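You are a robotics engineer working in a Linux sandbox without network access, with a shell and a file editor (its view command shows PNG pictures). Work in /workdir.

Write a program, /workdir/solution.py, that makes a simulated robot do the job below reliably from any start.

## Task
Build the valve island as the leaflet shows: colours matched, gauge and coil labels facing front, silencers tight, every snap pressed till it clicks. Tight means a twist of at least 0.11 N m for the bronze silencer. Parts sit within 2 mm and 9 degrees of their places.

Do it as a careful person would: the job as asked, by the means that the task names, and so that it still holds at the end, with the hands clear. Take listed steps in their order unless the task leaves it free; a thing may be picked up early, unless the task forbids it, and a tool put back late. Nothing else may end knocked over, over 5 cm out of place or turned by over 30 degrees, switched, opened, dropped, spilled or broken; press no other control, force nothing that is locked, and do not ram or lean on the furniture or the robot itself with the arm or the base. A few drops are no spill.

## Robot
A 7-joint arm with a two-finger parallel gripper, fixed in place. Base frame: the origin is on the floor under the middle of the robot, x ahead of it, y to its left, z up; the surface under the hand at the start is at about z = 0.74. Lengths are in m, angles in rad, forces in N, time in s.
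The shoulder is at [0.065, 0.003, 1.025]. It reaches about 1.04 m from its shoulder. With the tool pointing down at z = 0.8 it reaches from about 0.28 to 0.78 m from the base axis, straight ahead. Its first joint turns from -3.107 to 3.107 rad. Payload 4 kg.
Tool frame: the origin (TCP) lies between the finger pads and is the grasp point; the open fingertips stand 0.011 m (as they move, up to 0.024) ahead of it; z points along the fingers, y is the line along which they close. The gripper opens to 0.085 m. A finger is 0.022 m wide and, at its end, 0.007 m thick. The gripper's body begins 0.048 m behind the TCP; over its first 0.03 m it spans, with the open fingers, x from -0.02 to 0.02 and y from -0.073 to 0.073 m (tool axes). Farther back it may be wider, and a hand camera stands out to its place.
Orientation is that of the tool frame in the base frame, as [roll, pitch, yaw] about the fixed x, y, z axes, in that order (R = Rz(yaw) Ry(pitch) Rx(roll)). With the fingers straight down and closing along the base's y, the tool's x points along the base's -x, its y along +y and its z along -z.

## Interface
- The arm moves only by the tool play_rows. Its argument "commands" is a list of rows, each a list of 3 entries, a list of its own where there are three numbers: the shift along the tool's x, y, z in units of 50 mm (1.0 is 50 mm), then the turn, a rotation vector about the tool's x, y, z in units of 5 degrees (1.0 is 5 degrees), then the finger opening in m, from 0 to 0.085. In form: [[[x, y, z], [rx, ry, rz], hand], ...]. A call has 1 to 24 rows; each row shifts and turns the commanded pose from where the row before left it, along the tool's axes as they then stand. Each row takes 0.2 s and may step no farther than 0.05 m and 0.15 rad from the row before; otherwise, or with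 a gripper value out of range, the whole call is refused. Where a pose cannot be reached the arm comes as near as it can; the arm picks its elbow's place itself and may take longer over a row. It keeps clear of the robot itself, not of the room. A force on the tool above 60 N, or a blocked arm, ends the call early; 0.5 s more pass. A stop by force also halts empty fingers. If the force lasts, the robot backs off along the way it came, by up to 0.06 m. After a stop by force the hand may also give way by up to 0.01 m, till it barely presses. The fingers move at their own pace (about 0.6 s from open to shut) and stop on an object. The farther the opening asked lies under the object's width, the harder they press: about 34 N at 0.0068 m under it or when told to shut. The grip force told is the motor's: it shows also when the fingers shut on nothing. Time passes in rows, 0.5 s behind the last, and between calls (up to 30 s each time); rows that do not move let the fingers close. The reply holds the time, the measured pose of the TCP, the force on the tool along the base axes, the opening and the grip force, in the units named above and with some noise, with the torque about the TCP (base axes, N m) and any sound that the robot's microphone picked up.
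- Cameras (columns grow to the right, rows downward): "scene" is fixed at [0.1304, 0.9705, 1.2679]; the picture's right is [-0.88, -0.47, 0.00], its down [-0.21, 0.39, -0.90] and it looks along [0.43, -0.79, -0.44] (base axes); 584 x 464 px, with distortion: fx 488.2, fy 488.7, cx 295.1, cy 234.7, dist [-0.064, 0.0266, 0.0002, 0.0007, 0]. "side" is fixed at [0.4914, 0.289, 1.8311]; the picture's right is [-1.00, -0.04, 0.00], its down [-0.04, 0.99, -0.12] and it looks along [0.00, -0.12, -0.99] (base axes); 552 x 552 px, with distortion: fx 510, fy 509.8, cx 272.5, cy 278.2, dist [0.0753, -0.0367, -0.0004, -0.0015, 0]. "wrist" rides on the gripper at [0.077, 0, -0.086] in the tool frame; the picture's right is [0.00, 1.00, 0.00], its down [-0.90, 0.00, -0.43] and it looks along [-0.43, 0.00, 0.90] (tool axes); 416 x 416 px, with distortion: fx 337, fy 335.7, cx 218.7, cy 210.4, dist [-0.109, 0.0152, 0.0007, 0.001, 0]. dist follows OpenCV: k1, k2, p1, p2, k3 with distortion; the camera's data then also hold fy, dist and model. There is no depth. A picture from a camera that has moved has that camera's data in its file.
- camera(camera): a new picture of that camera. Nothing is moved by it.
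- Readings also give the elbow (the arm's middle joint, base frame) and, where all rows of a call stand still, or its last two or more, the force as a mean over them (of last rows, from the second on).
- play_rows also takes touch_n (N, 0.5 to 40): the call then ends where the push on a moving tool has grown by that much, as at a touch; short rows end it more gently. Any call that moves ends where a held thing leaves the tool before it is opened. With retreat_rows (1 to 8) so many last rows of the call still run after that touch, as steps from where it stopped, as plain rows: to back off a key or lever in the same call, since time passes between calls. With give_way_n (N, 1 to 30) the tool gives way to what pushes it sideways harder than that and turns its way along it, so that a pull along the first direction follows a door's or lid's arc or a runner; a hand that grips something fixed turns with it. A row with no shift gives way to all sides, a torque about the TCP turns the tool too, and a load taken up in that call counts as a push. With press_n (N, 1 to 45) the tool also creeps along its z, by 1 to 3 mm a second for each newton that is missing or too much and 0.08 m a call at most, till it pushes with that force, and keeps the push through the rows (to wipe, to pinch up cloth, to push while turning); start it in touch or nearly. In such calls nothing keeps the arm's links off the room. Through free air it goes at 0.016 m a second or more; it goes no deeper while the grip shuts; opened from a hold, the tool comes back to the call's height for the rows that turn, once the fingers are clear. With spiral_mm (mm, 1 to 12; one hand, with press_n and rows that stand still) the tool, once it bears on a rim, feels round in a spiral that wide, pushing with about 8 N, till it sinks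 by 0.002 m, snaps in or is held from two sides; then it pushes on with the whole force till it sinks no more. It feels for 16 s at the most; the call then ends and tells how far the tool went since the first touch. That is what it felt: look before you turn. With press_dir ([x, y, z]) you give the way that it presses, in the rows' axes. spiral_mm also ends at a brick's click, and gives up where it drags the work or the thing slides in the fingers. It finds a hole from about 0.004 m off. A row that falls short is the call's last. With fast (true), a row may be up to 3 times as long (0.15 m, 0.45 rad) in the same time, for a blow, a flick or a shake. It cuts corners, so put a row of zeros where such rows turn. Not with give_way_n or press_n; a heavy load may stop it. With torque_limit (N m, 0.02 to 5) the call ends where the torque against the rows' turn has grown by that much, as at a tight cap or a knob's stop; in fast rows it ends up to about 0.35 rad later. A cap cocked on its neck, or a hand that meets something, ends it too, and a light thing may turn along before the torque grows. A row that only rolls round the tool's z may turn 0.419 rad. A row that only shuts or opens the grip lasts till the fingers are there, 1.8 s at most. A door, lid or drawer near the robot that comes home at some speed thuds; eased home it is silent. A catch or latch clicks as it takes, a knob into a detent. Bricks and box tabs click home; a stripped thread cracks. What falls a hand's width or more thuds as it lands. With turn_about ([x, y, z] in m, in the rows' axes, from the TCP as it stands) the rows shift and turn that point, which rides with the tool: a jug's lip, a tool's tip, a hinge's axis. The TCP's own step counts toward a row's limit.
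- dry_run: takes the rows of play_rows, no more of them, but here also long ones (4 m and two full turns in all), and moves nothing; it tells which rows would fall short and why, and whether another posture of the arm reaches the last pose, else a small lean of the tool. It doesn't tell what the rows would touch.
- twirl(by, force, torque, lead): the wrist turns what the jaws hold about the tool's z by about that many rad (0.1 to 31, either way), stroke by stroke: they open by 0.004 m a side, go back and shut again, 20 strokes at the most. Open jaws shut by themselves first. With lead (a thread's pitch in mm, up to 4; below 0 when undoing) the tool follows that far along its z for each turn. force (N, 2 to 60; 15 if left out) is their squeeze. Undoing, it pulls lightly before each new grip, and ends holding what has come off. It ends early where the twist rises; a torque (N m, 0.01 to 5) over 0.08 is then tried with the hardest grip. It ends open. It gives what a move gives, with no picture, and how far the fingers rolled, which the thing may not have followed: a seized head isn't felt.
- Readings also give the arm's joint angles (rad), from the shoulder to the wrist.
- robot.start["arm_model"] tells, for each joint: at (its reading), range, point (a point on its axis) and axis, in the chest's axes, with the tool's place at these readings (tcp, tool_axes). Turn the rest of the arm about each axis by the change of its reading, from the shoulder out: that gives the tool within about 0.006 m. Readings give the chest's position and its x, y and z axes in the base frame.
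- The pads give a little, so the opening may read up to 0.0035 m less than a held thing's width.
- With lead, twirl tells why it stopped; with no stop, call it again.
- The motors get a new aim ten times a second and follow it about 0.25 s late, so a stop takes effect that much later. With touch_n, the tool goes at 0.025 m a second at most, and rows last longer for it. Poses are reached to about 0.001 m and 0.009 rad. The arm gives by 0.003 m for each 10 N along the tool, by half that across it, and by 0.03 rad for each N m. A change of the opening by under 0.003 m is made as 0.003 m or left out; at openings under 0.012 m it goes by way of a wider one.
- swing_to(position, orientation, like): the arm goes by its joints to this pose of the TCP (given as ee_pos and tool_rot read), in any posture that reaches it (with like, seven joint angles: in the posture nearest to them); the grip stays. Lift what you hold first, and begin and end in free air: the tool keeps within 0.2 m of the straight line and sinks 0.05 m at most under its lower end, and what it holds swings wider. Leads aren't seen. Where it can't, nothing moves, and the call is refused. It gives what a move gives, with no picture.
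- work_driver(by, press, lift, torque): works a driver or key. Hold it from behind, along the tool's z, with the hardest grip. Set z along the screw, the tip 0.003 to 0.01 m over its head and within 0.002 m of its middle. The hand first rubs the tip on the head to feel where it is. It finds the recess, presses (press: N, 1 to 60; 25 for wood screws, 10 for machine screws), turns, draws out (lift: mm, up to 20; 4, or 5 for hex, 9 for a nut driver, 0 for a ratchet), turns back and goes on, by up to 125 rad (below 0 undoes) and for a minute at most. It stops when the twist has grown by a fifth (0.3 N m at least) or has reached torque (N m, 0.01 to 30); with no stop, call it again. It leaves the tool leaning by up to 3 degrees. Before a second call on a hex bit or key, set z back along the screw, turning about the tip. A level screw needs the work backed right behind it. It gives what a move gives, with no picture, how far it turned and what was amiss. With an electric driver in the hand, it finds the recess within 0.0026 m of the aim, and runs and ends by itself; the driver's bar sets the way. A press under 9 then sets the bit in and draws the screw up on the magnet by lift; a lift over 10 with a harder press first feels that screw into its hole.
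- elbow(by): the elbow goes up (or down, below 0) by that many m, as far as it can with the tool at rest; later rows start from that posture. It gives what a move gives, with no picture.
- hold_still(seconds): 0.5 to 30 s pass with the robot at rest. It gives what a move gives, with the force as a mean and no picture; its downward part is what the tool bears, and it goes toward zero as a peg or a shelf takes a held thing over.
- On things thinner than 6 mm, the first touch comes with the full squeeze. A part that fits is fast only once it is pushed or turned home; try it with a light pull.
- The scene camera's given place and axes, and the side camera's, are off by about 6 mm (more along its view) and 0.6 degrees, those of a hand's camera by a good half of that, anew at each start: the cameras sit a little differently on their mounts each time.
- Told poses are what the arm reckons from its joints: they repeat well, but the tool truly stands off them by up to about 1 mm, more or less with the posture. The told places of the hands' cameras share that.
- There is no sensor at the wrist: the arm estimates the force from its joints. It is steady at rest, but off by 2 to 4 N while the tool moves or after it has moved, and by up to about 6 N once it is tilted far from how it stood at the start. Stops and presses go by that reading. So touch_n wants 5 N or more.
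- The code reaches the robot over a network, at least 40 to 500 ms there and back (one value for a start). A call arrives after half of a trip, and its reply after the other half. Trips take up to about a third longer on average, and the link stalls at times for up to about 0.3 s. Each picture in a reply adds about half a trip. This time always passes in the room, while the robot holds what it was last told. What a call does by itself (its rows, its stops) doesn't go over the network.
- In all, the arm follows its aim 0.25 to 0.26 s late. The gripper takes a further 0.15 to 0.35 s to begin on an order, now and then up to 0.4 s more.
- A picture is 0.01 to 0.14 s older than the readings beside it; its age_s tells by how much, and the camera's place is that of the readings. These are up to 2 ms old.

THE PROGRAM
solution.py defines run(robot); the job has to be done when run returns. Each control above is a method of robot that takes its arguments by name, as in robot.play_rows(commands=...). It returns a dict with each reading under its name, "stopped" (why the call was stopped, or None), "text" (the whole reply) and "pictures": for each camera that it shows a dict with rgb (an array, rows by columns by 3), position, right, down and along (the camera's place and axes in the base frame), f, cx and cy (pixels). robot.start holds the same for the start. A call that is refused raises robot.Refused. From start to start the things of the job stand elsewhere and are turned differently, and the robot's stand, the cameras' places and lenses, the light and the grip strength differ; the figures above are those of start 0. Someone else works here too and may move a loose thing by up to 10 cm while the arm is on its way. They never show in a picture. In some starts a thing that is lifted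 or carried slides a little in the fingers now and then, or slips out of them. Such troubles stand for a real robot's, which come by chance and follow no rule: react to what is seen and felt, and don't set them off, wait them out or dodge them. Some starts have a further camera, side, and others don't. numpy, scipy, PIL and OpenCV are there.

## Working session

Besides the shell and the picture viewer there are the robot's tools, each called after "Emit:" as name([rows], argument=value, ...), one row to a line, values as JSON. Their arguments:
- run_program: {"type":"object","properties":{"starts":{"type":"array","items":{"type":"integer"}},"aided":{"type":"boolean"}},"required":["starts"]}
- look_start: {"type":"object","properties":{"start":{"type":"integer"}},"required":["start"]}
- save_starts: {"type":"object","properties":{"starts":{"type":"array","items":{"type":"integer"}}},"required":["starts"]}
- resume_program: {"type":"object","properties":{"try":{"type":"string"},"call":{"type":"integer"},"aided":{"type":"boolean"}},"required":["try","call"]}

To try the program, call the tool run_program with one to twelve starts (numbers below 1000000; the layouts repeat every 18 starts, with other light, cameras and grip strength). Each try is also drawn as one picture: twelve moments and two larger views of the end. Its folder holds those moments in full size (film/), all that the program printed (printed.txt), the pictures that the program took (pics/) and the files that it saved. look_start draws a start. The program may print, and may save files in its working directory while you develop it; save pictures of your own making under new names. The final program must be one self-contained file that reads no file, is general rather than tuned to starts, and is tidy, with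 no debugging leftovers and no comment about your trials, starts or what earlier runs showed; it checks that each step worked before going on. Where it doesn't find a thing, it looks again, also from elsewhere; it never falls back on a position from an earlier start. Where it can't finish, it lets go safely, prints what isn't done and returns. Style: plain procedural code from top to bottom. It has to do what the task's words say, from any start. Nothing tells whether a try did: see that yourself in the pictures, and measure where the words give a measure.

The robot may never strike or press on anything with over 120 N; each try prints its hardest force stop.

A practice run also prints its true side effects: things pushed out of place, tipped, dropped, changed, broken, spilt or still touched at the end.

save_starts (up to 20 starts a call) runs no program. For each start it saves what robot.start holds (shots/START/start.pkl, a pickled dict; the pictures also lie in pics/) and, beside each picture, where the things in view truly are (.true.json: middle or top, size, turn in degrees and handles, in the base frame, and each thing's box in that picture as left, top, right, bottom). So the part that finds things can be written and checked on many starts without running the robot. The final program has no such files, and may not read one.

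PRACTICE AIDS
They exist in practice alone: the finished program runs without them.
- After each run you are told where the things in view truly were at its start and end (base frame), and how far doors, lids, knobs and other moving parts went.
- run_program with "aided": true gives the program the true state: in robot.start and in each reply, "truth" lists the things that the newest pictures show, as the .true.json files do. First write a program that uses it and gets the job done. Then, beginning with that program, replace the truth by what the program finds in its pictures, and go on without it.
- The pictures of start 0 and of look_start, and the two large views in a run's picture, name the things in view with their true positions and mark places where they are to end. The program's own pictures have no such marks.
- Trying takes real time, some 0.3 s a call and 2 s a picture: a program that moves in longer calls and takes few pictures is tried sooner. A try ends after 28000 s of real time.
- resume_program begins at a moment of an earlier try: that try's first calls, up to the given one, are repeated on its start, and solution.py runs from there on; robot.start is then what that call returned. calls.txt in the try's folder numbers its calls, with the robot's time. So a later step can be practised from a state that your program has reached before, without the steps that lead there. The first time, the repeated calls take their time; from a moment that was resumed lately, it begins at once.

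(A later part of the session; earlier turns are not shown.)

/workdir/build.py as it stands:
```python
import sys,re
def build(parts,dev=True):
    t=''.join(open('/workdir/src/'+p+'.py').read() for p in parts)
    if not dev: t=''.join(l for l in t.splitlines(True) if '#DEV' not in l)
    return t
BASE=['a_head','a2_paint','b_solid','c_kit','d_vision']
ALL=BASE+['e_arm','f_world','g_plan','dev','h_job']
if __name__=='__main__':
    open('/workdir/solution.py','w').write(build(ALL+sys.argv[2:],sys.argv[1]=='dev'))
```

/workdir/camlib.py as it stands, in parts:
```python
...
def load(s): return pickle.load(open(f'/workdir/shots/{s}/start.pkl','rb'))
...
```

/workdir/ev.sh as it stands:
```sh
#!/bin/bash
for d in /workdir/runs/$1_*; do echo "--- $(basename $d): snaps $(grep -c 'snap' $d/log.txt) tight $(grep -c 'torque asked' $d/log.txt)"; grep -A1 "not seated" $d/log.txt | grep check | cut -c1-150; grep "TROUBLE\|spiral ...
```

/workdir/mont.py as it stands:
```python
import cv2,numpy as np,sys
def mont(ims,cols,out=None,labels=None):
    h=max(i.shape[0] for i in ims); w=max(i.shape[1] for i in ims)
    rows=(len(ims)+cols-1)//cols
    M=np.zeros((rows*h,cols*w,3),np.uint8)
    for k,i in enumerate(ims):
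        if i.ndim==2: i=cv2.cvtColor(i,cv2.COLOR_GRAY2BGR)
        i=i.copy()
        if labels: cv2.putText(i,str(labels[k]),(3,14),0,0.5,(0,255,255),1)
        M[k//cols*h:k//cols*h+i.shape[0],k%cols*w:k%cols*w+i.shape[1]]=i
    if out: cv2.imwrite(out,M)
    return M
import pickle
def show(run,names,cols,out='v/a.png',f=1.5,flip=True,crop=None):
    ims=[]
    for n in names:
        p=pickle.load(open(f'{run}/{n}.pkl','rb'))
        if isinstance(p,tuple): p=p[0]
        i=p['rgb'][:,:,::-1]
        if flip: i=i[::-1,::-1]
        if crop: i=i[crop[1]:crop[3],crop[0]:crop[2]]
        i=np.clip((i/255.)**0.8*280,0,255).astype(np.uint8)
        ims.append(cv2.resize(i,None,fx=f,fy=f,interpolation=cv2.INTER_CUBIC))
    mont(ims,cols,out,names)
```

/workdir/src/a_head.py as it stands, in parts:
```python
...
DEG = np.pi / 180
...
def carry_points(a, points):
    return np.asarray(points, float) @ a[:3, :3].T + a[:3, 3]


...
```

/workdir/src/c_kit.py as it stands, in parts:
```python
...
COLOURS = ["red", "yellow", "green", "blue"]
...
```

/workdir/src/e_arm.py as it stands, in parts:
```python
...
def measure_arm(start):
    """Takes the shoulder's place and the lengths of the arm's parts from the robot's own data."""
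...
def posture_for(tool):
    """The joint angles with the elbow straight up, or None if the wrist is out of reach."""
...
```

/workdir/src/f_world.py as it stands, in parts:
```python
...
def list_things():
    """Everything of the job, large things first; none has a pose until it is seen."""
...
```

Emit:
run_program(starts=[108,111,112,113,115,119,121,122])

```text
start 108: the program ran to its end; ended at 1097 s after 537 calls; force stops 0; side effects: none; picture: runs/019_start108/film.png
truly, at the start (base frame, m): black solenoid coil middle [0.391, 0.455, 0.754], turned -109.0 degrees; black solenoid coil middle [0.444, 0.389, 0.754], turned -49.0 degrees; black solenoid coil middle [0.481, -0.001, 0.754], turned -113.0 degrees; black solenoid coil middle [0.444, -0.078, 0.754], turned -105.0 degrees; red clamp valve middle [0.643, 0.539, 0.769], turned -82.0 degrees; red coil cap middle [0.459, 0.339, 0.747], turned -64.0 degrees; yellow clamp valve middle [0.627, 0.482, 0.769], turned -76.0 degrees; yellow coil cap middle [0.696, 0.155, 0.747], turned 97.0 degrees; green clamp valve middle [0.62, 0.028, 0.769], turned -81.0 degrees; green coil cap middle [0.505, 0.124, 0.747], turned -114.0 degrees; blue clamp valve middle [0.619, -0.047, 0.769], turned -85.0 degrees; blue coil cap middle [0.42, 0.086, 0.747], turned 138.0 degrees; black blanking plate middle [0.644, -0.137, 0.748], turned 174.0 degrees; bronze silencer middle [0.715, 0.48, 0.78], turned -90.0 degrees; bronze silencer middle [0.715, 0.42, 0.78], turned -90.0 degrees; pressure gauge middle [0.715, 0.02, 0.781], turned -90.0 degrees
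truly, at the end (base frame, m): black solenoid coil middle [0.567, 0.296, 0.808], turned -90.0 degrees; black solenoid coil middle [0.567, 0.342, 0.808], turned -90.0 degrees; black solenoid coil middle [0.566, 0.25, 0.808], turned -90.0 degrees; black solenoid coil middle [0.566, 0.158, 0.808], turned -90.0 degrees; red clamp valve middle [0.585, 0.342, 0.8], turned -90.0 degrees; red coil cap middle [0.571, 0.342, 0.829], turned -79.0 degrees; yellow clamp valve middle [0.585, 0.296, 0.8], turned -90.0 degrees; yellow coil cap middle [0.571, 0.296, 0.829], turned 97.0 degrees; green clamp valve middle [0.585, 0.25, 0.8], turned -90.0 degrees; green coil cap middle [0.571, 0.25, 0.829], turned -100.0 degrees; blue clamp valve middle [0.585, 0.158, 0.8], turned -90.0 degrees; blue coil cap middle [0.571, 0.158, 0.829], turned 136.0 degrees; black blanking plate middle [0.585, 0.204, 0.779], turned -90.0 degrees; bronze silencer middle [0.563, 0.396, 0.787], turned -120.0 degrees; bronze silencer middle [0.609, 0.396, 0.787], turned -87.0 degrees; pressure gauge middle [0.607, 0.104, 0.787], turned -90.0 degrees
The valve island is built.

start 111: the program ran to its end; ended at 1016 s after 516 calls; force stops 0; side effects: none; picture: runs/019_start111/film.png
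truly, at the start (base frame, m): black solenoid coil middle [0.439, 0.508, 0.754], turned -87.0 degrees; black solenoid coil middle [0.39, 0.408, 0.754], turned -108.0 degrees; black solenoid coil middle [0.424, 0.026, 0.754], turned -110.0 degrees; black solenoid coil middle [0.516, -0.096, 0.754], turned -82.0 degrees; red clamp valve middle [0.582, 0.591, 0.769], turned -94.0 degrees; red coil cap middle [0.418, -0.045, 0.747], turned -148.0 degrees; yellow clamp valve middle [0.623, 0.479, 0.769], turned -105.0 degrees; yellow coil cap middle [0.498, 0.16, 0.747], turned 48.0 degrees; green clamp valve middle [0.621, 0.002, 0.769], turned -95.0 degrees; green coil cap middle [0.709, -0.099, 0.747], turned 46.0 degrees; blue clamp valve middle [0.607, -0.092, 0.769], turned -80.0 degrees; blue coil cap middle [0.686, 0.187, 0.747], turned -155.0 degrees; black blanking plate middle [0.511, -0.163, 0.748], turned 21.0 degrees; bronze silencer middle [0.715, 0.48, 0.78], turned -90.0 degrees; bronze silencer middle [0.715, 0.42, 0.78], turned -90.0 degrees; pressure gauge middle [0.715, 0.02, 0.781], turned -90.0 degrees
truly, at the end (base frame, m): black solenoid coil middle [0.567, 0.296, 0.808], turned -90.0 degrees; black solenoid coil middle [0.566, 0.342, 0.808], turned -90.0 degrees; black solenoid coil middle [0.566, 0.25, 0.808], turned -90.0 degrees; black solenoid coil middle [0.566, 0.158, 0.808], turned -90.0 degrees; red clamp valve middle [0.585, 0.342, 0.8], turned -90.0 degrees; red coil cap middle [0.571, 0.342, 0.829], turned -118.0 degrees; yellow clamp valve middle [0.585, 0.296, 0.8], turned -90.0 degrees; yellow coil cap middle [0.571, 0.296, 0.829], turned 61.0 degrees; green clamp valve middle [0.585, 0.25, 0.8], turned -90.0 degrees;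 green coil cap middle [0.571, 0.25, 0.829], turned 79.0 degrees; blue clamp valve middle [0.585, 0.158, 0.8], turned -90.0 degrees; blue coil cap middle [0.571, 0.158, 0.829], turned -155.0 degrees; black blanking plate middle [0.585, 0.204, 0.779], turned -90.0 degrees; bronze silencer middle [0.563, 0.396, 0.787], turned -129.0 degrees; bronze silencer middle [0.609, 0.396, 0.787], turned -90.0 degrees; pressure gauge middle [0.607, 0.104, 0.787], turned -90.0 degrees
The valve island is built.

start 112: the program ran to its end; ended at 1203 s after 549 calls; force stops 0; side effects: none; picture: runs/019_start112/film.png
truly, at the start (base frame, m): black solenoid coil middle [0.476, 0.501, 0.754], turned -84.0 degrees; black solenoid coil middle [0.39, 0.327, 0.754], turned -69.0 degrees; black solenoid coil middle [0.467, 0.037, 0.754], turned -88.0 degrees; black solenoid coil middle [0.392, 0.012, 0.754], turned -110.0 degrees; red clamp valve middle [0.694, 0.525, 0.769], turned -90.0 degrees; red coil cap middle [0.725, -0.113, 0.747], turned 106.0 degrees; yellow clamp valve middle [0.617, 0.441, 0.769], turned -99.0 degrees; yellow coil cap middle [0.503, 0.316, 0.747], turned -123.0 degrees; green clamp valve middle [0.619, -0.05, 0.769], turned -87.0 degrees; green coil cap middle [0.499, 0.146, 0.747], turned -67.0 degrees; blue clamp valve middle [0.612, -0.104, 0.769], turned -107.0 degrees; blue coil cap middle [0.526, -0.03, 0.747], turned -106.0 degrees; black blanking plate middle [0.72, -0.171, 0.748], turned 112.0 degrees; bronze silencer middle [0.715, 0.43, 0.78], turned -90.0 degrees; bronze silencer middle [0.715, 0.37, 0.78], turned -90.0 degrees; pressure gauge middle [0.715, -0.03, 0.781], turned -90.0 degrees
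truly, at the end (base frame, m): black solenoid coil middle [0.566, 0.108, 0.808], turned -90.0 degrees; black solenoid coil middle [0.566, 0.292, 0.808], turned -90.0 degrees; black solenoid coil middle [0.566, 0.246, 0.808], turned -90.0 degrees; black solenoid coil middle [0.566, 0.2, 0.808], turned -90.0 degrees; red clamp valve middle [0.585, 0.292, 0.8], turned -90.0 degrees; red coil cap middle [0.571, 0.292, 0.829], turned 135.0 degrees; yellow clamp valve middle [0.585, 0.246, 0.8], turned -90.0 degrees; yellow coil cap middle [0.571, 0.246, 0.829], turned -132.0 degrees; green clamp valve middle [0.585, 0.2, 0.8], turned -90.0 degrees; green coil cap middle [0.571, 0.2, 0.829], turned -67.0 degrees; blue clamp valve middle [0.585, 0.108, 0.8], turned -90.0 degrees; blue coil cap middle [0.571, 0.108, 0.829], turned -92.0 degrees; black blanking plate middle [0.585, 0.154, 0.779], turned -90.0 degrees; bronze silencer middle [0.563, 0.346, 0.787], turned -67.0 degrees; bronze silencer middle [0.609, 0.346, 0.787], turned -82.0 degrees; pressure gauge middle [0.607, 0.054, 0.787], turned -90.0 degrees
Yellow cap: the fingers did not shut on it.
The valve island is built.

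start 113: the program ran to its end; ended at 1084 s after 548 calls; force stops 0; side effects: none; picture: runs/019_start113/film.png
truly, at the start (base frame, m): black solenoid coil middle [0.521, 0.419, 0.754], turned -51.0 degrees; black solenoid coil middle [0.459, 0.21, 0.754], turned -87.0 degrees; black solenoid coil middle [0.397, -0.103, 0.754], turned -125.0 degrees; black solenoid coil middle [0.512, -0.211, 0.754], turned -73.0 degrees; red clamp valve middle [0.638, 0.417, 0.754], turned -40.0 degrees; red coil cap middle [0.494, 0.269, 0.747], turned 160.0 degrees; yellow clamp valve middle [0.62, 0.335, 0.769], turned -91.0 degrees; yellow coil cap middle [0.447, 0.346, 0.747], turned -6.0 degrees; green clamp valve middle [0.616, -0.144, 0.769], turned -115.0 degrees; green coil cap middle [0.665, 0.29, 0.747], turned 98.0 degrees; blue clamp valve middle [0.604, -0.202, 0.769], turned -90.0 degrees; blue coil cap middle [0.707, 0.141, 0.747], turned 99.0 degrees; black blanking plate middle [0.598, -0.39, 0.748], turned 128.0 degrees; bronze silencer middle [0.715, 0.33, 0.78], turned -90.0 degrees; bronze silencer middle [0.715, 0.27, 0.78], turned -90.0 degrees; pressure gauge middle [0.715, -0.13, 0.781], turned -90.0 degrees
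truly, at the end (base frame, m): black solenoid coil middle [0.566, 0.008, 0.808], turned -90.0 degrees; black solenoid coil middle [0.566, 0.192, 0.808], turned -90.0 degrees; black solenoid coil middle [0.566, 0.146, 0.808], turned -90.0 degrees; black solenoid coil middle [0.566, 0.1, 0.808], turned -90.0 degrees; red clamp valve middle [0.585, 0.192, 0.8], turned -89.0 degrees; red coil cap middle [0.571, 0.192, 0.829], turned 145.0 degrees; yellow clamp valve middle [0.585, 0.146, 0.8], turned -90.0 degrees; yellow coil cap middle [0.571, 0.146, 0.829], turned -34.0 degrees; green clamp valve middle [0.585, 0.1, 0.8], turned -90.0 degrees; green coil cap middle [0.571, 0.1, 0.829], turned 86.0 degrees; blue clamp valve middle [0.585, 0.008, 0.8], turned -90.0 degrees; blue coil cap middle [0.571, 0.008, 0.829], turned 83.0 degrees; black blanking plate middle [0.585, 0.054, 0.779], turned -90.0 degrees; bronze silencer middle [0.563, 0.246, 0.787], turned -59.0 degrees; bronze silencer middle [0.609, 0.246, 0.787], turned -76.0 degrees; pressure gauge middle [0.607, -0.046, 0.787], turned -90.0 degrees
Coil on the yellow valve: the fingers did not shut on it.
The valve island is built.

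start 115: the program ran to its end; ended at 1247 s after 611 calls; force stops 0; side effects: none; picture: runs/019_start115/film.png
truly, at the start (base frame, m): black solenoid coil middle [0.438, 0.425, 0.754], turned -64.0 degrees; black solenoid coil middle [0.427, 0.24, 0.754], turned -87.0 degrees; black solenoid coil middle [0.475, -0.088, 0.754], turned -76.0 degrees; black solenoid coil middle [0.379, -0.163, 0.754], turned -83.0 degrees; red clamp valve middle [0.596, 0.396, 0.769], turned -113.0 degrees; red coil cap middle [0.689, 0.094, 0.747], turned 128.0 degrees; yellow clamp valve middle [0.587, 0.326, 0.769], turned -88.0 degrees; yellow coil cap middle [0.499, 0.086, 0.747], turned 57.0 degrees; green clamp valve middle [0.614, -0.133, 0.769], turned -75.0 degrees; green coil cap middle [0.67, 0.144, 0.747], turned -155.0 degrees; blue clamp valve middle [0.625, -0.205, 0.769], turned -111.0 degrees; blue coil cap middle [0.734, 0.184, 0.747], turned -59.0 degrees; black blanking plate middle [0.618, -0.305, 0.748], turned 24.0 degrees; bronze silencer middle [0.715, 0.33, 0.78], turned -90.0 degrees; bronze silencer middle [0.715, 0.27, 0.78], turned -90.0 degrees; pressure gauge middle [0.715, -0.13, 0.781], turned -90.0 degrees
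truly, at the end (base frame, m): black solenoid coil middle [0.566, 0.008, 0.808], turned -90.0 degrees; black solenoid coil middle [0.566, 0.192, 0.808], turned -89.0 degrees; black solenoid coil middle [0.566, 0.145, 0.808], turned -90.0 degrees; black solenoid coil middle [0.566, 0.1, 0.808], turned -91.0 degrees; red clamp valve middle [0.585, 0.192, 0.8], turned -90.0 degrees; red coil cap middle [0.571, 0.192, 0.829], turned 128.0 degrees; yellow clamp valve middle [0.585, 0.146, 0.8], turned -90.0 degrees; yellow coil cap middle [0.571, 0.146, 0.829], turned 56.0 degrees; green clamp valve middle [0.585, 0.1, 0.8], turned -90.0 degrees; green coil cap middle [0.571, 0.1, 0.829], turned -158.0 degrees; blue clamp valve middle [0.585, 0.008, 0.8], turned -90.0 degrees; blue coil cap middle [0.571, 0.008, 0.829], turned -73.0 degrees; black blanking plate middle [0.585, 0.054, 0.779], turned -90.0 degrees; bronze silencer middle [0.563, 0.246, 0.787], turned -55.0 degrees; bronze silencer middle [0.609, 0.246, 0.787], turned -78.0 degrees; pressure gauge middle [0.607, -0.046, 0.787], turned -91.0 degrees
Coil on the red valve: it slipped out of the fingers.
Coil on the blue valve: it slipped out of the fingers.
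Coil on the blue valve: it slipped out of the fingers.
The valve island is built.

start 119: the program ran to its end; ended at 1271 s after 545 calls; force stops 0; side effects: none; picture: runs/019_start119/film.png
truly, at the start (base frame, m): black solenoid coil middle [0.511, 0.552, 0.754], turned -110.0 degrees; black solenoid coil middle [0.41, 0.417, 0.754], turned -102.0 degrees; black solenoid coil middle [0.54, -0.022, 0.754], turned -109.0 degrees; black solenoid coil middle [0.539, -0.146, 0.754], turned -99.0 degrees; red clamp valve middle [0.616, 0.505, 0.769], turned -91.0 degrees; red coil cap middle [0.482, 0.438, 0.747], turned 153.0 degrees; yellow clamp valve middle [0.622, 0.415, 0.769], turned -115.0 degrees; yellow coil cap middle [0.67, 0.139, 0.747], turned 98.0 degrees; green clamp valve middle [0.634, -0.036, 0.769], turned -71.0 degrees; green coil cap middle [0.49, -0.094, 0.747], turned -41.0 degrees; blue clamp valve middle [0.636, -0.124, 0.754], turned 33.0 degrees; blue coil cap middle [0.378, 0.124, 0.747], turned 96.0 degrees; black blanking plate middle [0.759, -0.199, 0.748], turned 113.0 degrees; bronze silencer middle [0.715, 0.43, 0.78], turned -90.0 degrees; bronze silencer middle [0.715, 0.37, 0.78], turned -90.0 degrees; pressure gauge middle [0.715, -0.03, 0.781], turned -90.0 degrees
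truly, at the end (base frame, m): black solenoid coil middle [0.566, 0.108, 0.808], turned -90.0 degrees; black solenoid coil middle [0.566, 0.292, 0.808], turned -90.0 degrees; black solenoid coil middle [0.566, 0.246, 0.808], turned -90.0 degrees; black solenoid coil middle [0.566, 0.2, 0.808], turned -90.0 degrees; red clamp valve middle [0.585, 0.292, 0.8], turned -90.0 degrees; red coil cap middle [0.571, 0.292, 0.829], turned 140.0 degrees; yellow clamp valve middle [0.585, 0.246, 0.8], turned -90.0 degrees; yellow coil cap middle [0.571, 0.246, 0.829], turned 114.0 degrees; green clamp valve middle [0.585, 0.2, 0.8], turned -90.0 degrees; green coil cap middle [0.571, 0.2, 0.829], turned -14.0 degrees; blue clamp valve middle [0.585, 0.108, 0.8], turned -90.0 degrees; blue coil cap middle [0.571, 0.108, 0.829], turned 94.0 degrees; black blanking plate middle [0.585, 0.154, 0.779], turned -90.0 degrees; bronze silencer middle [0.563, 0.346, 0.787], turned -61.0 degrees; bronze silencer middle [0.609, 0.346, 0.787], turned -86.0 degrees; pressure gauge middle [0.607, 0.054, 0.787], turned -90.0 degrees
The valve island is built.

start 121: the program ran to its end; ended at 1077 s after 540 calls; force stops 0; side effects: none; picture: runs/019_start121/film.png
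truly, at the start (base frame, m): black solenoid coil middle [0.578, 0.43, 0.754], turned -91.0 degrees; black solenoid coil middle [0.417, 0.333, 0.754], turned -113.0 degrees; black solenoid coil middle [0.445, -0.129, 0.754], turned -69.0 degrees; black solenoid coil middle [0.509, -0.246, 0.754], turned -116.0 degrees; red clamp valve middle [0.665, 0.44, 0.769], turned -68.0 degrees; red coil cap middle [0.473, 0.009, 0.747], turned 36.0 degrees; yellow clamp valve middle [0.632, 0.323, 0.769], turned -110.0 degrees; yellow coil cap middle [0.396, 0.148, 0.747], turned 165.0 degrees; green clamp valve middle [0.617, -0.138, 0.769], turned -68.0 degrees; green coil cap middle [0.47, -0.037, 0.747], turned -41.0 degrees; blue clamp valve middle [0.714, -0.232, 0.769], turned -92.0 degrees; blue coil cap middle [0.368, 0.224, 0.747], turned 52.0 degrees; black blanking plate middle [0.706, 0.144, 0.748], turned 19.0 degrees; bronze silencer middle [0.715, 0.33, 0.78], turned -90.0 degrees; bronze silencer middle [0.715, 0.27, 0.78], turned -90.0 degrees; pressure gauge middle [0.715, -0.13, 0.781], turned -90.0 degrees
truly, at the end (base frame, m): black solenoid coil middle [0.566, 0.146, 0.808], turned -90.0 degrees; black solenoid coil middle [0.566, 0.192, 0.808], turned -90.0 degrees; black solenoid coil middle [0.566, 0.1, 0.808], turned -90.0 degrees; black solenoid coil middle [0.566, 0.008, 0.808], turned -90.0 degrees; red clamp valve middle [0.585, 0.192, 0.8], turned -90.0 degrees; red coil cap middle [0.571, 0.192, 0.829], turned 51.0 degrees; yellow clamp valve middle [0.585, 0.146, 0.8], turned -90.0 degrees; yellow coil cap middle [0.571, 0.146, 0.829], turned 150.0 degrees; green clamp valve middle [0.585, 0.1, 0.8], turned -90.0 degrees; green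 coil cap middle [0.571, 0.1, 0.829], turned -24.0 degrees; blue clamp valve middle [0.585, 0.008, 0.8], turned -90.0 degrees; blue coil cap middle [0.571, 0.008, 0.829], turned 21.0 degrees; black blanking plate middle [0.585, 0.054, 0.779], turned -90.0 degrees; bronze silencer middle [0.563, 0.246, 0.787], turned -56.0 degrees; bronze silencer middle [0.609, 0.246, 0.787], turned -78.0 degrees; pressure gauge middle [0.607, -0.046, 0.787], turned -90.0 degrees
Blanking plate: it slipped out of the fingers.
The valve island is built.

start 122: the program ran to its end; ended at 1100 s after 524 calls; force stops 0; side effects: none; picture: runs/019_start122/film.png
truly, at the start (base frame, m): black solenoid coil middle [0.478, 0.148, 0.754], turned -54.0 degrees; black solenoid coil middle [0.601, 0.213, 0.754], turned -108.0 degrees; black solenoid coil middle [0.521, -0.294, 0.754], turned -90.0 degrees; black solenoid coil middle [0.535, -0.376, 0.754], turned -114.0 degrees; red clamp valve middle [0.792, 0.255, 0.769], turned -123.0 degrees; red coil cap middle [0.756, -0.029, 0.747], turned 60.0 degrees; yellow clamp valve middle [0.678, 0.166, 0.769], turned -130.0 degrees; yellow coil cap middle [0.537, 0.29, 0.747], turned -174.0 degrees; green clamp valve middle [0.66, -0.278, 0.769], turned -82.0 degrees; green coil cap middle [0.371, -0.25, 0.747], turned -78.0 degrees; blue clamp valve middle [0.708, -0.395, 0.754], turned 5.0 degrees; blue coil cap middle [0.483, -0.019, 0.747], turned -142.0 degrees; black blanking plate middle [0.546, -0.112, 0.748], turned -119.0 degrees; bronze silencer middle [0.765, 0.18, 0.78], turned -90.0 degrees; bronze silencer middle [0.765, 0.12, 0.78], turned -90.0 degrees; pressure gauge middle [0.765, -0.28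, 0.781], turned -90.0 degrees
truly, at the end (base frame, m): black solenoid coil middle [0.616, -0.004, 0.808], turned -90.0 degrees; black solenoid coil middle [0.616, 0.042, 0.808], turned -90.0 degrees; black solenoid coil middle [0.616, -0.05, 0.808], turned -90.0 degrees; black solenoid coil middle [0.616, -0.142, 0.808], turned -90.0 degrees; red clamp valve middle [0.635, 0.042, 0.8], turned -90.0 degrees; red coil cap middle [0.621, 0.042, 0.829], turned 60.0 degrees; yellow clamp valve middle [0.635, -0.004, 0.8], turned -90.0 degrees; yellow coil cap middle [0.621, -0.004, 0.829], turned 157.0 degrees; green clamp valve middle [0.635, -0.05, 0.8], turned -90.0 degrees; green coil cap middle [0.621, -0.05, 0.829], turned -33.0 degrees; blue clamp valve middle [0.635, -0.142, 0.8], turned -90.0 degrees; blue coil cap middle [0.621, -0.142, 0.829], turned -158.0 degrees; black blanking plate middle [0.635, -0.096, 0.779], turned -90.0 degrees; bronze silencer middle [0.613, 0.096, 0.787], turned -113.0 degrees; bronze silencer middle [0.659, 0.096, 0.787], turned -80.0 degrees; pressure gauge middle [0.657, -0.196, 0.787], turned -90.0 degrees
The valve island is built.
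```

```bash
cd /workdir && cp solution.py good_019.py && ./ev.sh 019; grep -n "did not shut" -B6 -A8 runs/019_start112/log.txt | cut -c1-200; grep -n "did not shut" -B6 -A8 runs/019_start113/log.txt | cut -c1-200
```

```text
--- 019_start108: snaps 11 tight 2
[154s v17]   check e/c/s 0.80 0.89 1.00 [0.1 0.1 2.2] [-0.3 -0.6  0. ]
[282s v26]     spiral [-0.9 -2.5  2. ] F [-0. -1.  1.] w 28.1 34.9 {'the tool went since the first touch': [-0.0013, -0.0024, -0.0039]} stop
[948s v60]   plan fitting [0.6465 0.3357 0.7493] cost 102.1 w18 tip [-1. -7.  7.] h0 l-0 o58 -> (array([0.44, 0.29, 0.75]), array([0., 1., 0.])) h8 l-0 o58
[957s v61]   plan fitting [0.6463 0.336  0.7493] cost 102.4 w18 tip [-6. -7.  8.] h0 l-0 o58 -> (array([0.44, 0.29, 0.75]), array([0., 1., 0.])) h8 l-0 o58
[994s v63]   lost fitting [0.4343 0.2926 0.7491] e/c/s 0.15 -0.33 1.00
[1051s v66]     fingertips [-0.1 -0.1 -0.3] F [-1.  0.  8.] w 0.0 25.4  
--- 019_start111: snaps 11 tight 2
[910s v60]   check e/c/s 0.50 0.80 1.00 [ 0.4  0.3 -1.9] [-7.5 -3.9  0.9]
[971s v64]     fingertips [ 0.2  0.2 -0.7] F [-2.  1.  6.] w 0.0 24.0  
--- 019_start112: snaps 11 tight 2
[560s v45] TROUBLE yellow cap the fingers did not shut on it
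[569s v46]   lost yellow cap [0.5027 0.3156 0.7462] e/c/s 0.00 -1.03 1.00
[1148s v68]     fingertips [0.3 0.  0.4] F [-1. -2.  8.] w 0.0 18.7  
--- 019_start113: snaps 11 tight 2
[120s v14]     spiral [-1.1 -0.9  1. ] F [-0.  1.  1.] w 28.1 35.6 {'the tool went since the first touch': [-0.001, -0.0012, -0.0043]} stop
[350s v31] TROUBLE coil on the yellow valve the fingers did not shut on it
[436s v38]   lost coil 1 [0.5213 0.4189 0.7551] e/c/s 0.00 -0.96 1.00
[1042s v66]     fingertips [ 0.1  0.  -1.2] F [-1.  3.  6.] w 0.0 27.8  
--- 019_start115: snaps 11 tight 2
[302s v28] TROUBLE coil on the red valve it slipped out of the fingers
[470s v41] TROUBLE coil on the blue valve it slipped out of the fingers
[483s v43]   detour
[489s v44]   detour
[513s v45] TROUBLE coil on the blue valve it slipped out of the fingers
[1148s v76]   lost fitting [ 0.4996 -0.1955  0.7493] e/c/s 0.39 0.16 1.00
[1197s v78]     fingertips [-0.2 -0.6  0.2] F [-1.  0.  7.] w 0.0 23.2  
--- 019_start119: snaps 11 tight 2
[1217s v66]     fingertips [-0.4  0.1 -0.9] F [-3. -1.  6.] w 0.0 28.8  
--- 019_start121: snaps 11 tight 2
[93s v13] TROUBLE blanking plate it slipped out of the fingers
[1033s v66]     fingertips [ 0.  -0.3  0.3] F [-0. -0.  7.] w 0.0 27.8  
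--- 019_start122: snaps 11 tight 2
[1051s v63]     fingertips [ 0.5 -0.  -0.5] F [-3.  2.  8.] w 0.0 28.8  
160-[544s v44]   check e/c/s 0.85 1.00 1.00 [-0.2 -0.   0.7] [-0.   0.  -0.3]
161-[544s v44] == yellow cap
162-[544s v44]   plan yellow cap [0.5026 0.3152 0.7462] cost 0.8 w17 tip [ 0. -0.  2.] h29 l-0 o29 -> home h30 l-0 o26
163-[549s v45]   plan yellow cap [0.5027 0.3156 0.7462] cost 0.8 w17 tip [ 0. -0.  2.] h29 l0 o29 -> home h30 l-0 o26
164-[557s v45]     down [ 0.  -0.3  1. ] F [ 1. -2.  0.] w 28.8 0.2  
165-[559s v45]     shut [ 0.2 -0.5  1. ] F [ 2. -2.  0.] w 8.0 0.1  
166:[560s v45] TROUBLE yellow cap the fingers did not shut on it
167-[565s v45] == yellow cap
168-[565s v45]   plan yellow cap [0.5027 0.3156 0.7462] cost 1.8 w17 tip [ 0. -0.  2.] h29 l0 o29 -> home h30 l-0 o26
169-[569s v46]   lost yellow cap [0.5027 0.3156 0.7462] e/c/s 0.00 -1.03 1.00
170-[569s v46]   found yellow cap [0.5067 0.4043 0.7462] up [ 0. -0.  1.] yaw -1 e/c/s 0.94 1.02 1.00
171-[569s v46]   plan yellow cap [0.5067 0.4043 0.7462] cost 1.6 w17 tip [ 0. -0.  2.] h44 l-0 o29 -> home h30 l-0 o26
172-[576s v47]   plan yellow cap [0.5069 0.4042 0.7462] cost 1.5 w17 tip [ 0. -0.  2.] h44 l0 o29 -> home h30 l-0 o26
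173-[583s v47]     down [-0.2  0.3 -0.8] F [ 2. -2.  0.] w 28.3 0.0  
174-[585s v47]     shut [-0.3  0.3 -0.8] F [ 2. -2.  0.] w 16.8 24.6  
108-[337s v30] == coil on the yellow valve
109-[337s v30]   plan coil 1 [0.5212 0.419  0.7551] cost 1.3 w24 tip [ 0. -0. 13.] h39 l-0 o36 -> home h0 l-0 o33
110-[341s v31]   twins [1.89 1.15 1.3  1.19]
111-[341s v31]   plan coil 1 [0.5213 0.4189 0.7551] cost 1.2 w24 tip [ 0. -0. 13.] h39 l0 o36 -> home h0 l-0 o33
112-[346s v31]     down [-0.7 -0.1 -0.8] F [-0.  1.  0.] w 35.6 0.1  
113-[348s v31]     shut [-0.  -0.9 -0.5] F [0. 2. 1.] w 13.5 0.0  
114:[350s v31] TROUBLE coil on the yellow valve the fingers did not shut on it
115-[353s v31] == coil on the yellow valve
116-[353s v31]   plan coil 3 [ 0.3983 -0.103   0.7551] cost 1.4 w24 tip [ 0. -0. 13.] h-36 l-0 o36 -> home h0 l-0 o33
117-[358s v32]   twins [1.87 1.23 1.34 1.17]
118-[358s v32]   plan coil 3 [ 0.3975 -0.1031  0.7551] cost 1.2 w24 tip [ 0. -0. 13.] h-35 l-0 o36 -> home h0 l-0 o33
119-[364s v32]     down [ 0.1 -0.3  0.2] F [-0.  1.  1.] w 36.5 0.0  
120-[365s v32]     shut [ 0.1 -0.3  0.4] F [-0.  1.  1.] w 24.0 35.8  
121-[373s v33]   grip 1.34 [-0.1  0.   0.2] [ 0.  -0.2 -0. ] w 0.024 [1.34 1.26 0.76 0.42 0.22 1.08 0.78 0.13 0.95]
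122-[373s v33]   aim 0.75 [0.1111 0.0617 0.0002]
```

View /workdir/runs/019_start115/film.png

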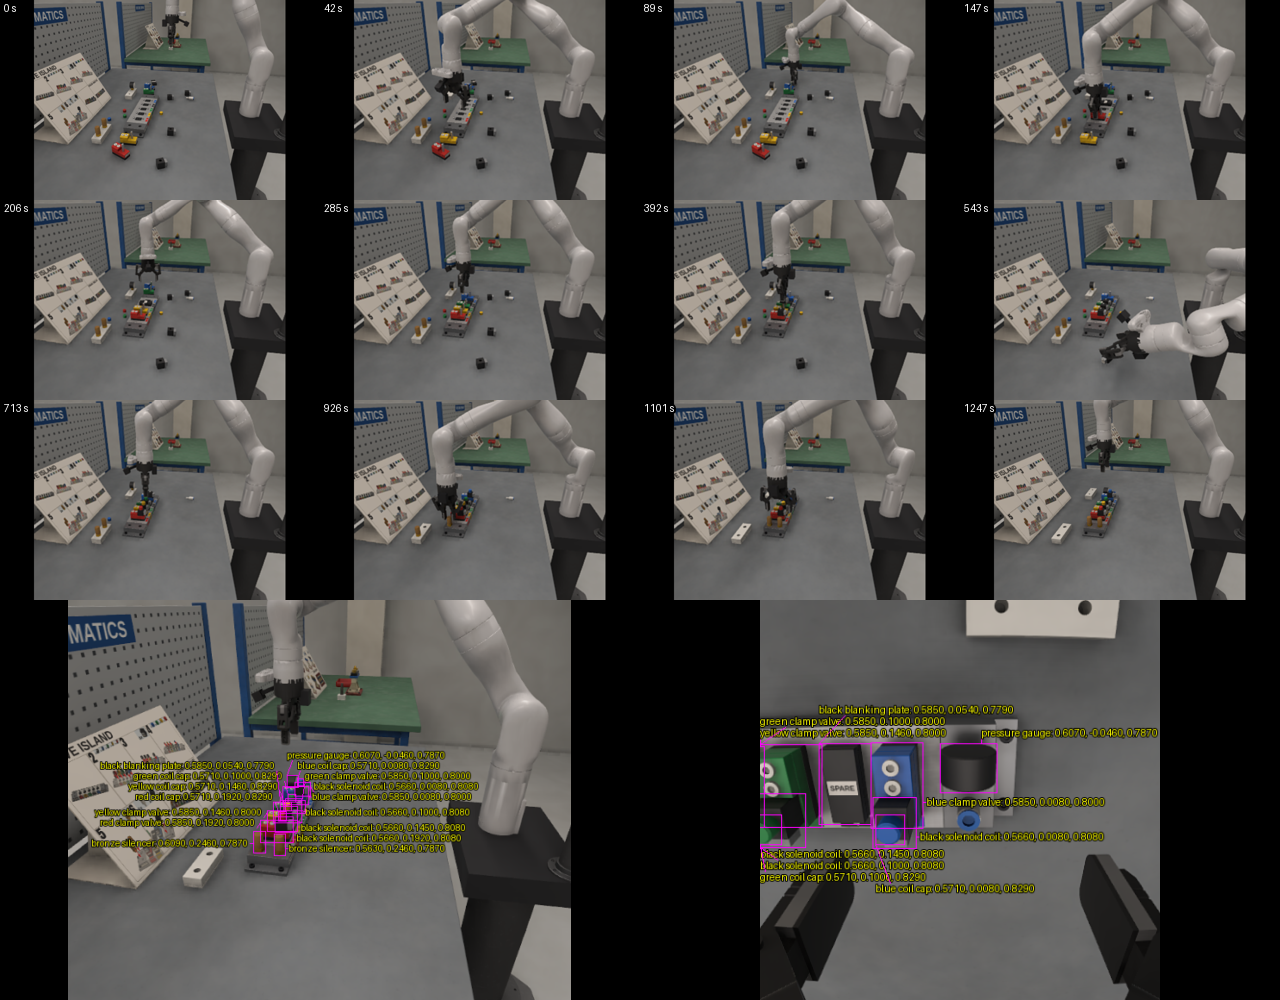

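```bash
cd /workdir && sed -n '/\[470s/,/== red cap/p' runs/019_start115/log.txt | cut -c1-200; python - <<'E'
exec(open('/workdir/dv.py').read())
for n in range(40,54):
    d=pickle.load(open(f'runs/019_start115/v{n:03d}.pkl','rb'))
    if n==40: measure_arm(pickle.load(open('/workdir/shots/7/start.pkl','rb')))
    p=posture_for(d['tool'])
    print(n,round(d['t']),d['tool'][:3,3].round(3),np.round(d['joints'],2),None if p is None else (p*[1,1,1,1,-1,1,-1]).round(2))
E
ls runs/019_start115/film
```

```text
[470s v41]    .  stopped in row 8: the held thing left the tool; the commanded pose is now the measured one w 0.0136 [0.481, 0.3003, 0.8483]
[470s v41] TROUBLE coil on the blue valve it slipped out of the fingers
[472s v41] == coil on the blue valve
[476s v42]   found coil 1 [0.5613 0.4196 0.7519] up [-1. -0. -0.] yaw -77 e/c/s 0.85 0.95 1.00
[476s v42]   plan coil 1 [0.5613 0.4196 0.7519] cost 11.6 w36 tip [ 6. -5. 14.] h72 l-0 o48 -> (array([0.43, 0.3 , 0.75]), array([-1.,  0.,  0.])) h135 l0 o48
[483s v43]   label -0.08 [-0.06 -0.06]
[483s v43]   detour
[489s v44]   label 0.66 [0.13 0.56]
[489s v44]   plan coil 1 [0.5609 0.4195 0.7519] cost 11.8 w36 tip [-6. -5. 14.] h73 l-0 o48 -> (array([0.44, 0.3 , 0.75]), array([1., 0., 0.])) h-45 l-0 o48
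[489s v44]   detour
[498s v45]   plan coil 1 [0.5612 0.4197 0.7519] cost 11.5 w36 tip [-6. -5. 14.] h73 l-0 o48 -> (array([0.44, 0.3 , 0.75]), array([1., 0., 0.])) h-45 l-0 o48
[506s v45]     down [-0.1 -0.5  0.1] F [ 0. -2. -1.] w 48.4 0.1  
[508s v45]     shut [ 0.1 -0.5  0.1] F [ 0. -2. -1.] w 36.0 29.1  
[513s v45]    .  stopped in row 11: the held thing left the tool; the commanded pose is now the measured one w 0.0264 [0.4745, 0.3477, 0.8419]
[513s v45] TROUBLE coil on the blue valve it slipped out of the fingers
[515s v45] == coil on the blue valve
[521s v46]   found coil 1 [0.4962 0.4092 0.7519] up [-1.  0. -0.] yaw -38 e/c/s 0.78 0.93 1.00
[521s v46]   plan coil 1 [0.4962 0.4092 0.7519] cost 9.0 w36 tip [ 2. -5. 12.] h-25 l45 o48 -> (array([0.41, 0.33, 0.74]), array([0., 0., 1.])) h90 l-45 o48
[528s v47]   label -0.1 [-0.09 -0.07]
[535s v48]   label 0.59 [0.51 0.15]
[535s v48]   plan coil 1 [0.4961 0.409  0.7519] cost 7.0 w36 tip [ 0. -5. 21.] h-25 l60 o48 -> home h90 l-30 o48
[544s v49]   plan coil 1 [0.4962 0.4093 0.7519] cost 6.6 w36 tip [ 0. -5. 21.] h-24 l60 o48 -> home h90 l-30 o48
[553s v49]     down [ 0.2 -0.   0.4] F [-1. -2. -0.] w 48.0 0.0  
[555s v49]     shut [ 0.2 -0.   0.3] F [-1. -2. -1.] w 36.0 30.3  
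[564s v50]   grip 1.53 [0.1 0.2 0.2] [-0.   0.1  0. ] w 0.036 [1.53 1.4  0.81 0.42 0.37 1.28 0.33 0.5  1.06]
[564s v50]   aim 0.72 [ 0.784  -0.083   0.0003]
[571s v50]     before [ 0.1 -0.2 39.1] F [-3. -1. -3.] w 36.0 30.7  
[575s v50]     touch [0.1 0.  0.3] F [-1. -1.  3.] w 36.0 30.1  
[577s v50]     bears [0.2 0.  0.3] F [-2. -1.  7.] w 36.0 30.4  
[578s v50]     eased  F [-3. -1.  2.] w 36.0 30.2  
[585s v51]   check e/c/s 0.77 0.76 0.97 [ 1.1  0.1 -0.2] [-0.4 -0.2  0. ]
[585s v51] == red cap
40 453 [0.572 0.1   0.865] [ 0.19  0.68 -0.01  1.5   0.01  0.97 -0.2 ] [ 0.19  0.68  0.    1.5   0.    0.97 -0.2 ]
41 458 [0.442 0.426 0.837] [ 0.78  0.82 -0.11  1.31  0.1   1.01 -0.45] [ 0.84  0.82  0.    1.32  0.    1.01 -0.38]
42 476 [0.493 0.31  0.915] [ 0.51  0.54 -0.17  1.6   0.12  0.83 -0.1 ] [ 0.62  0.53  0.    1.61 -0.    0.83 -0.  ]
43 483 [0.561 0.419 0.836] [ 0.59  1.03 -0.29  0.88  0.26  1.26  0.44] [ 0.7   1.01  0.    0.89 -0.    1.24  0.57]
44 489 [0.613 0.388 0.839] [ 0.47  1.23  0.03  0.45 -0.35  1.6  -1.14] [ 0.47  1.23  0.    0.45 -0.32  1.6  -1.15]
45 498 [0.561 0.419 0.837] [ 0.59  1.03 -0.28  0.88  0.25  1.26  0.44] [0.7  1.01 0.   0.89 0.   1.25 0.57]
46 521 [0.487 0.359 0.914] [ 0.59  0.59 -0.18  1.51  0.13  0.88 -0.1 ] [0.7  0.58 0.   1.51 0.   0.87 0.  ]
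47 528 [0.483 0.415 0.837] [ 1.59  1.06  0.85  1.46  0.1   0.79 -1.61] [ 1.15  0.92  0.    1.44  0.94  1.06 -2.2 ]
48 535 [0.494 0.468 0.839] [ 0.9   1.23 -0.2   0.46  0.43  1.71  0.76] [0.94 1.22 0.   0.47 0.25 1.69 0.8 ]
49 544 [0.471 0.421 0.833] [ 1.82  1.35  1.15  1.45 -0.09  0.81 -1.6 ] [ 1.26  1.05  0.    1.43  1.14  1.24 -2.43]
50 564 [0.566 0.019 0.881] [ 0.16  0.76 -0.29  1.47  0.72  1.26  0.84] [0.33 0.74 0.   1.47 0.53 1.17 0.97]
51 585 [0.568 0.019 0.868] [ 0.17  0.79 -0.28  1.46  0.72  1.25  0.82] [0.33 0.76 0.   1.47 0.54 1.16 0.95]
52 592 [0.689 0.092 0.836] [ 0.09  0.96 -0.13  1.    0.12  1.18 -0.18] [ 0.15  0.96  0.    1.01  0.    1.17 -0.12]
53 596 [0.689 0.093 0.836] [ 0.07  0.98 -0.18  0.98  0.17  1.2   0.03] [0.15 0.97 0.   0.99 0.   1.19 0.12]
00_0s.png
01_42s.png
02_89s.png
03_147s.png
04_206s.png
05_285s.png
06_392s.png
07_543s.png
08_713s.png
09_926s.png
10_1101s.png
11_1247s.png
```

```bash
cd /workdir && cat > t_worlds.py <<'E'
exec(open('/workdir/dv.py').read())
W={}
for d in sorted(glob.glob('/workdir/runs/01[5-9]_*')):
    n=int(d.split('start')[1])%18
    if os.path.exists(d+'/v012.pkl'):
        w=pickle.load(open(d+'/v012.pkl','rb'))['world']
        if all(v[0] is not None for v in w.values()): W[n]={k:v[0] for k,v in w.items()}
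print(sorted(W))
pickle.dump(W,open('/tmp/worlds.pkl','wb'))
T=list_things()
for n in sorted(W):
    w=W[n]; r=w['rail']
    def rel(k):
        m=carry_points(w[k],T[k]['shape']['middle']); return f"({m[0]-r[0,3]:.2f},{m[1]-r[1,3]:.2f})"
    print(n,r[:2,3].round(3),'leaf',(w['leaflet'][:2,3]-r[:2,3]).round(2),'fit',rel('fitting'),w['fitting'][2,2].round(1),round(np.arctan2(w['fitting'][1,2],w['fitting'][0,2])/DEG),'plate',rel('blanking plate'),'valves',[rel(f'{c} valve')+('' if w[f'{c} valve'][2,2]>.9 else 'L') for c in COLOURS])
E
python t_worlds.py
```

```text
[0, 1, 2, 3, 4, 5, 6, 7, 8, 9, 10, 11, 12, 13, 14, 15, 16, 17]
0 [0.585 0.25 ] leaf [0.18 0.12] fit (0.06,0.09) -0.0 76 plate (0.06,-0.39) valves ['(0.06,0.29)', '(0.04,0.23)', '(0.03,-0.22)', '(0.03,-0.30)']
1 [0.635 0.15 ] leaf [ 0.18 -0.01] fit (-0.05,-0.23) 0.0 -38 plate (0.00,-0.40) valves ['(0.08,0.34)', '(0.02,0.25)', '(0.04,-0.25)', '(-0.00,-0.34)']
2 [0.635 0.1  ] leaf [ 0.22 -0.1 ] fit (0.10,-0.05) 0.0 -6 plate (0.02,-0.42) valves ['(0.17,0.29)', '(0.03,0.24)', '(0.01,-0.23)L', '(0.12,-0.31)']
3 [0.585 0.25 ] leaf [ 0.24 -0.03] fit (0.13,0.02) -0.0 -169 plate (-0.07,-0.41) valves ['(-0.00,0.34)', '(0.04,0.23)', '(0.04,-0.25)', '(0.02,-0.34)']
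4 [0.585 0.2  ] leaf [ 0.19 -0.07] fit (0.01,-0.37) 0.0 145 plate (0.14,-0.37) valves ['(0.11,0.33)', '(0.03,0.24)', '(0.03,-0.25)', '(0.03,-0.30)']
5 [0.585 0.1  ] leaf [ 0.22 -0.07] fit (-0.06,-0.36) 0.0 168 plate (0.01,-0.49) valves ['(0.05,0.32)L', '(0.04,0.24)', '(0.03,-0.24)', '(0.02,-0.30)']
6 [0.585 0.149] leaf [0.21 0.05] fit (-0.06,-0.12) -0.0 -120 plate (0.11,-0.08) valves ['(0.06,0.34)L', '(0.02,0.24)', '(0.05,-0.23)L', '(0.05,-0.31)']
7 [0.585 0.099] leaf [0.24 0.07] fit (-0.22,-0.20) 0.0 178 plate (0.03,-0.40) valves ['(0.01,0.30)', '(0.00,0.23)', '(0.03,-0.23)', '(0.04,-0.30)']
8 [0.585 0.25 ] leaf [ 0.22 -0.07] fit (0.17,-0.03) -0.0 -28 plate (0.14,-0.36) valves ['(0.06,0.32)', '(0.01,0.23)', '(0.11,-0.10)', '(0.00,-0.24)']
9 [0.585 0.15 ] leaf [ 0.23 -0.02] fit (0.15,-0.41) -0.0 -147 plate (-0.25,-0.16) valves ['(0.00,0.29)', '(0.00,0.24)', '(0.03,-0.23)', '(0.01,-0.35)']
10 [0.585 0.2  ] leaf [0.2  0.09] fit (0.09,0.02) -0.0 -91 plate (-0.08,-0.36) valves ['(0.08,0.33)', '(0.03,0.22)L', '(0.03,-0.22)', '(0.12,-0.32)']
11 [0.585 0.201] leaf [0.24 0.06] fit (0.15,-0.08) -0.0 -164 plate (0.18,-0.40) valves ['(0.03,0.30)', '(0.04,0.22)', '(0.05,-0.24)', '(0.05,-0.32)L']
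12 [0.635 0.201] leaf [ 0.22 -0.08] fit (0.13,-0.10) -0.0 -121 plate (-0.22,-0.02) valves ['(0.09,0.32)L', '(0.01,0.23)', '(0.04,-0.24)', '(0.06,-0.33)L']
13 [0.585 0.1  ] leaf [0.19 0.06] fit (0.22,-0.28) 0.0 -17 plate (0.12,0.04) valves ['(0.08,0.34)', '(0.05,0.22)', '(0.03,-0.24)', '(0.13,-0.33)']
14 [ 0.635 -0.05 ] leaf [0.23 0.03] fit (-0.17,-0.19) -0.0 64 plate (-0.09,-0.06) valves ['(0.16,0.31)', '(0.04,0.22)', '(0.02,-0.23)', '(0.07,-0.34)L']
15 [0.635 0.05 ] leaf [0.17 0.11] fit (0.22,-0.25) 0.0 56 plate (-0.01,-0.46) valves ['(0.11,0.31)', '(0.04,0.24)', '(0.04,-0.21)L', '(0.03,-0.33)']
16 [0.585 0.2  ] leaf [ 0.25 -0.06] fit (0.09,0.00) 0.0 40 plate (-0.28,-0.25) valves ['(0.14,0.33)', '(0.02,0.24)', '(0.03,-0.23)L', '(0.03,-0.33)L']
17 [0.585 0.2  ] leaf [0.22 0.02] fit (0.14,-0.02) 0.0 -167 plate (0.07,-0.14) valves ['(0.01,0.34)', '(0.05,0.26)L', '(0.05,-0.23)', '(0.06,-0.31)']
```

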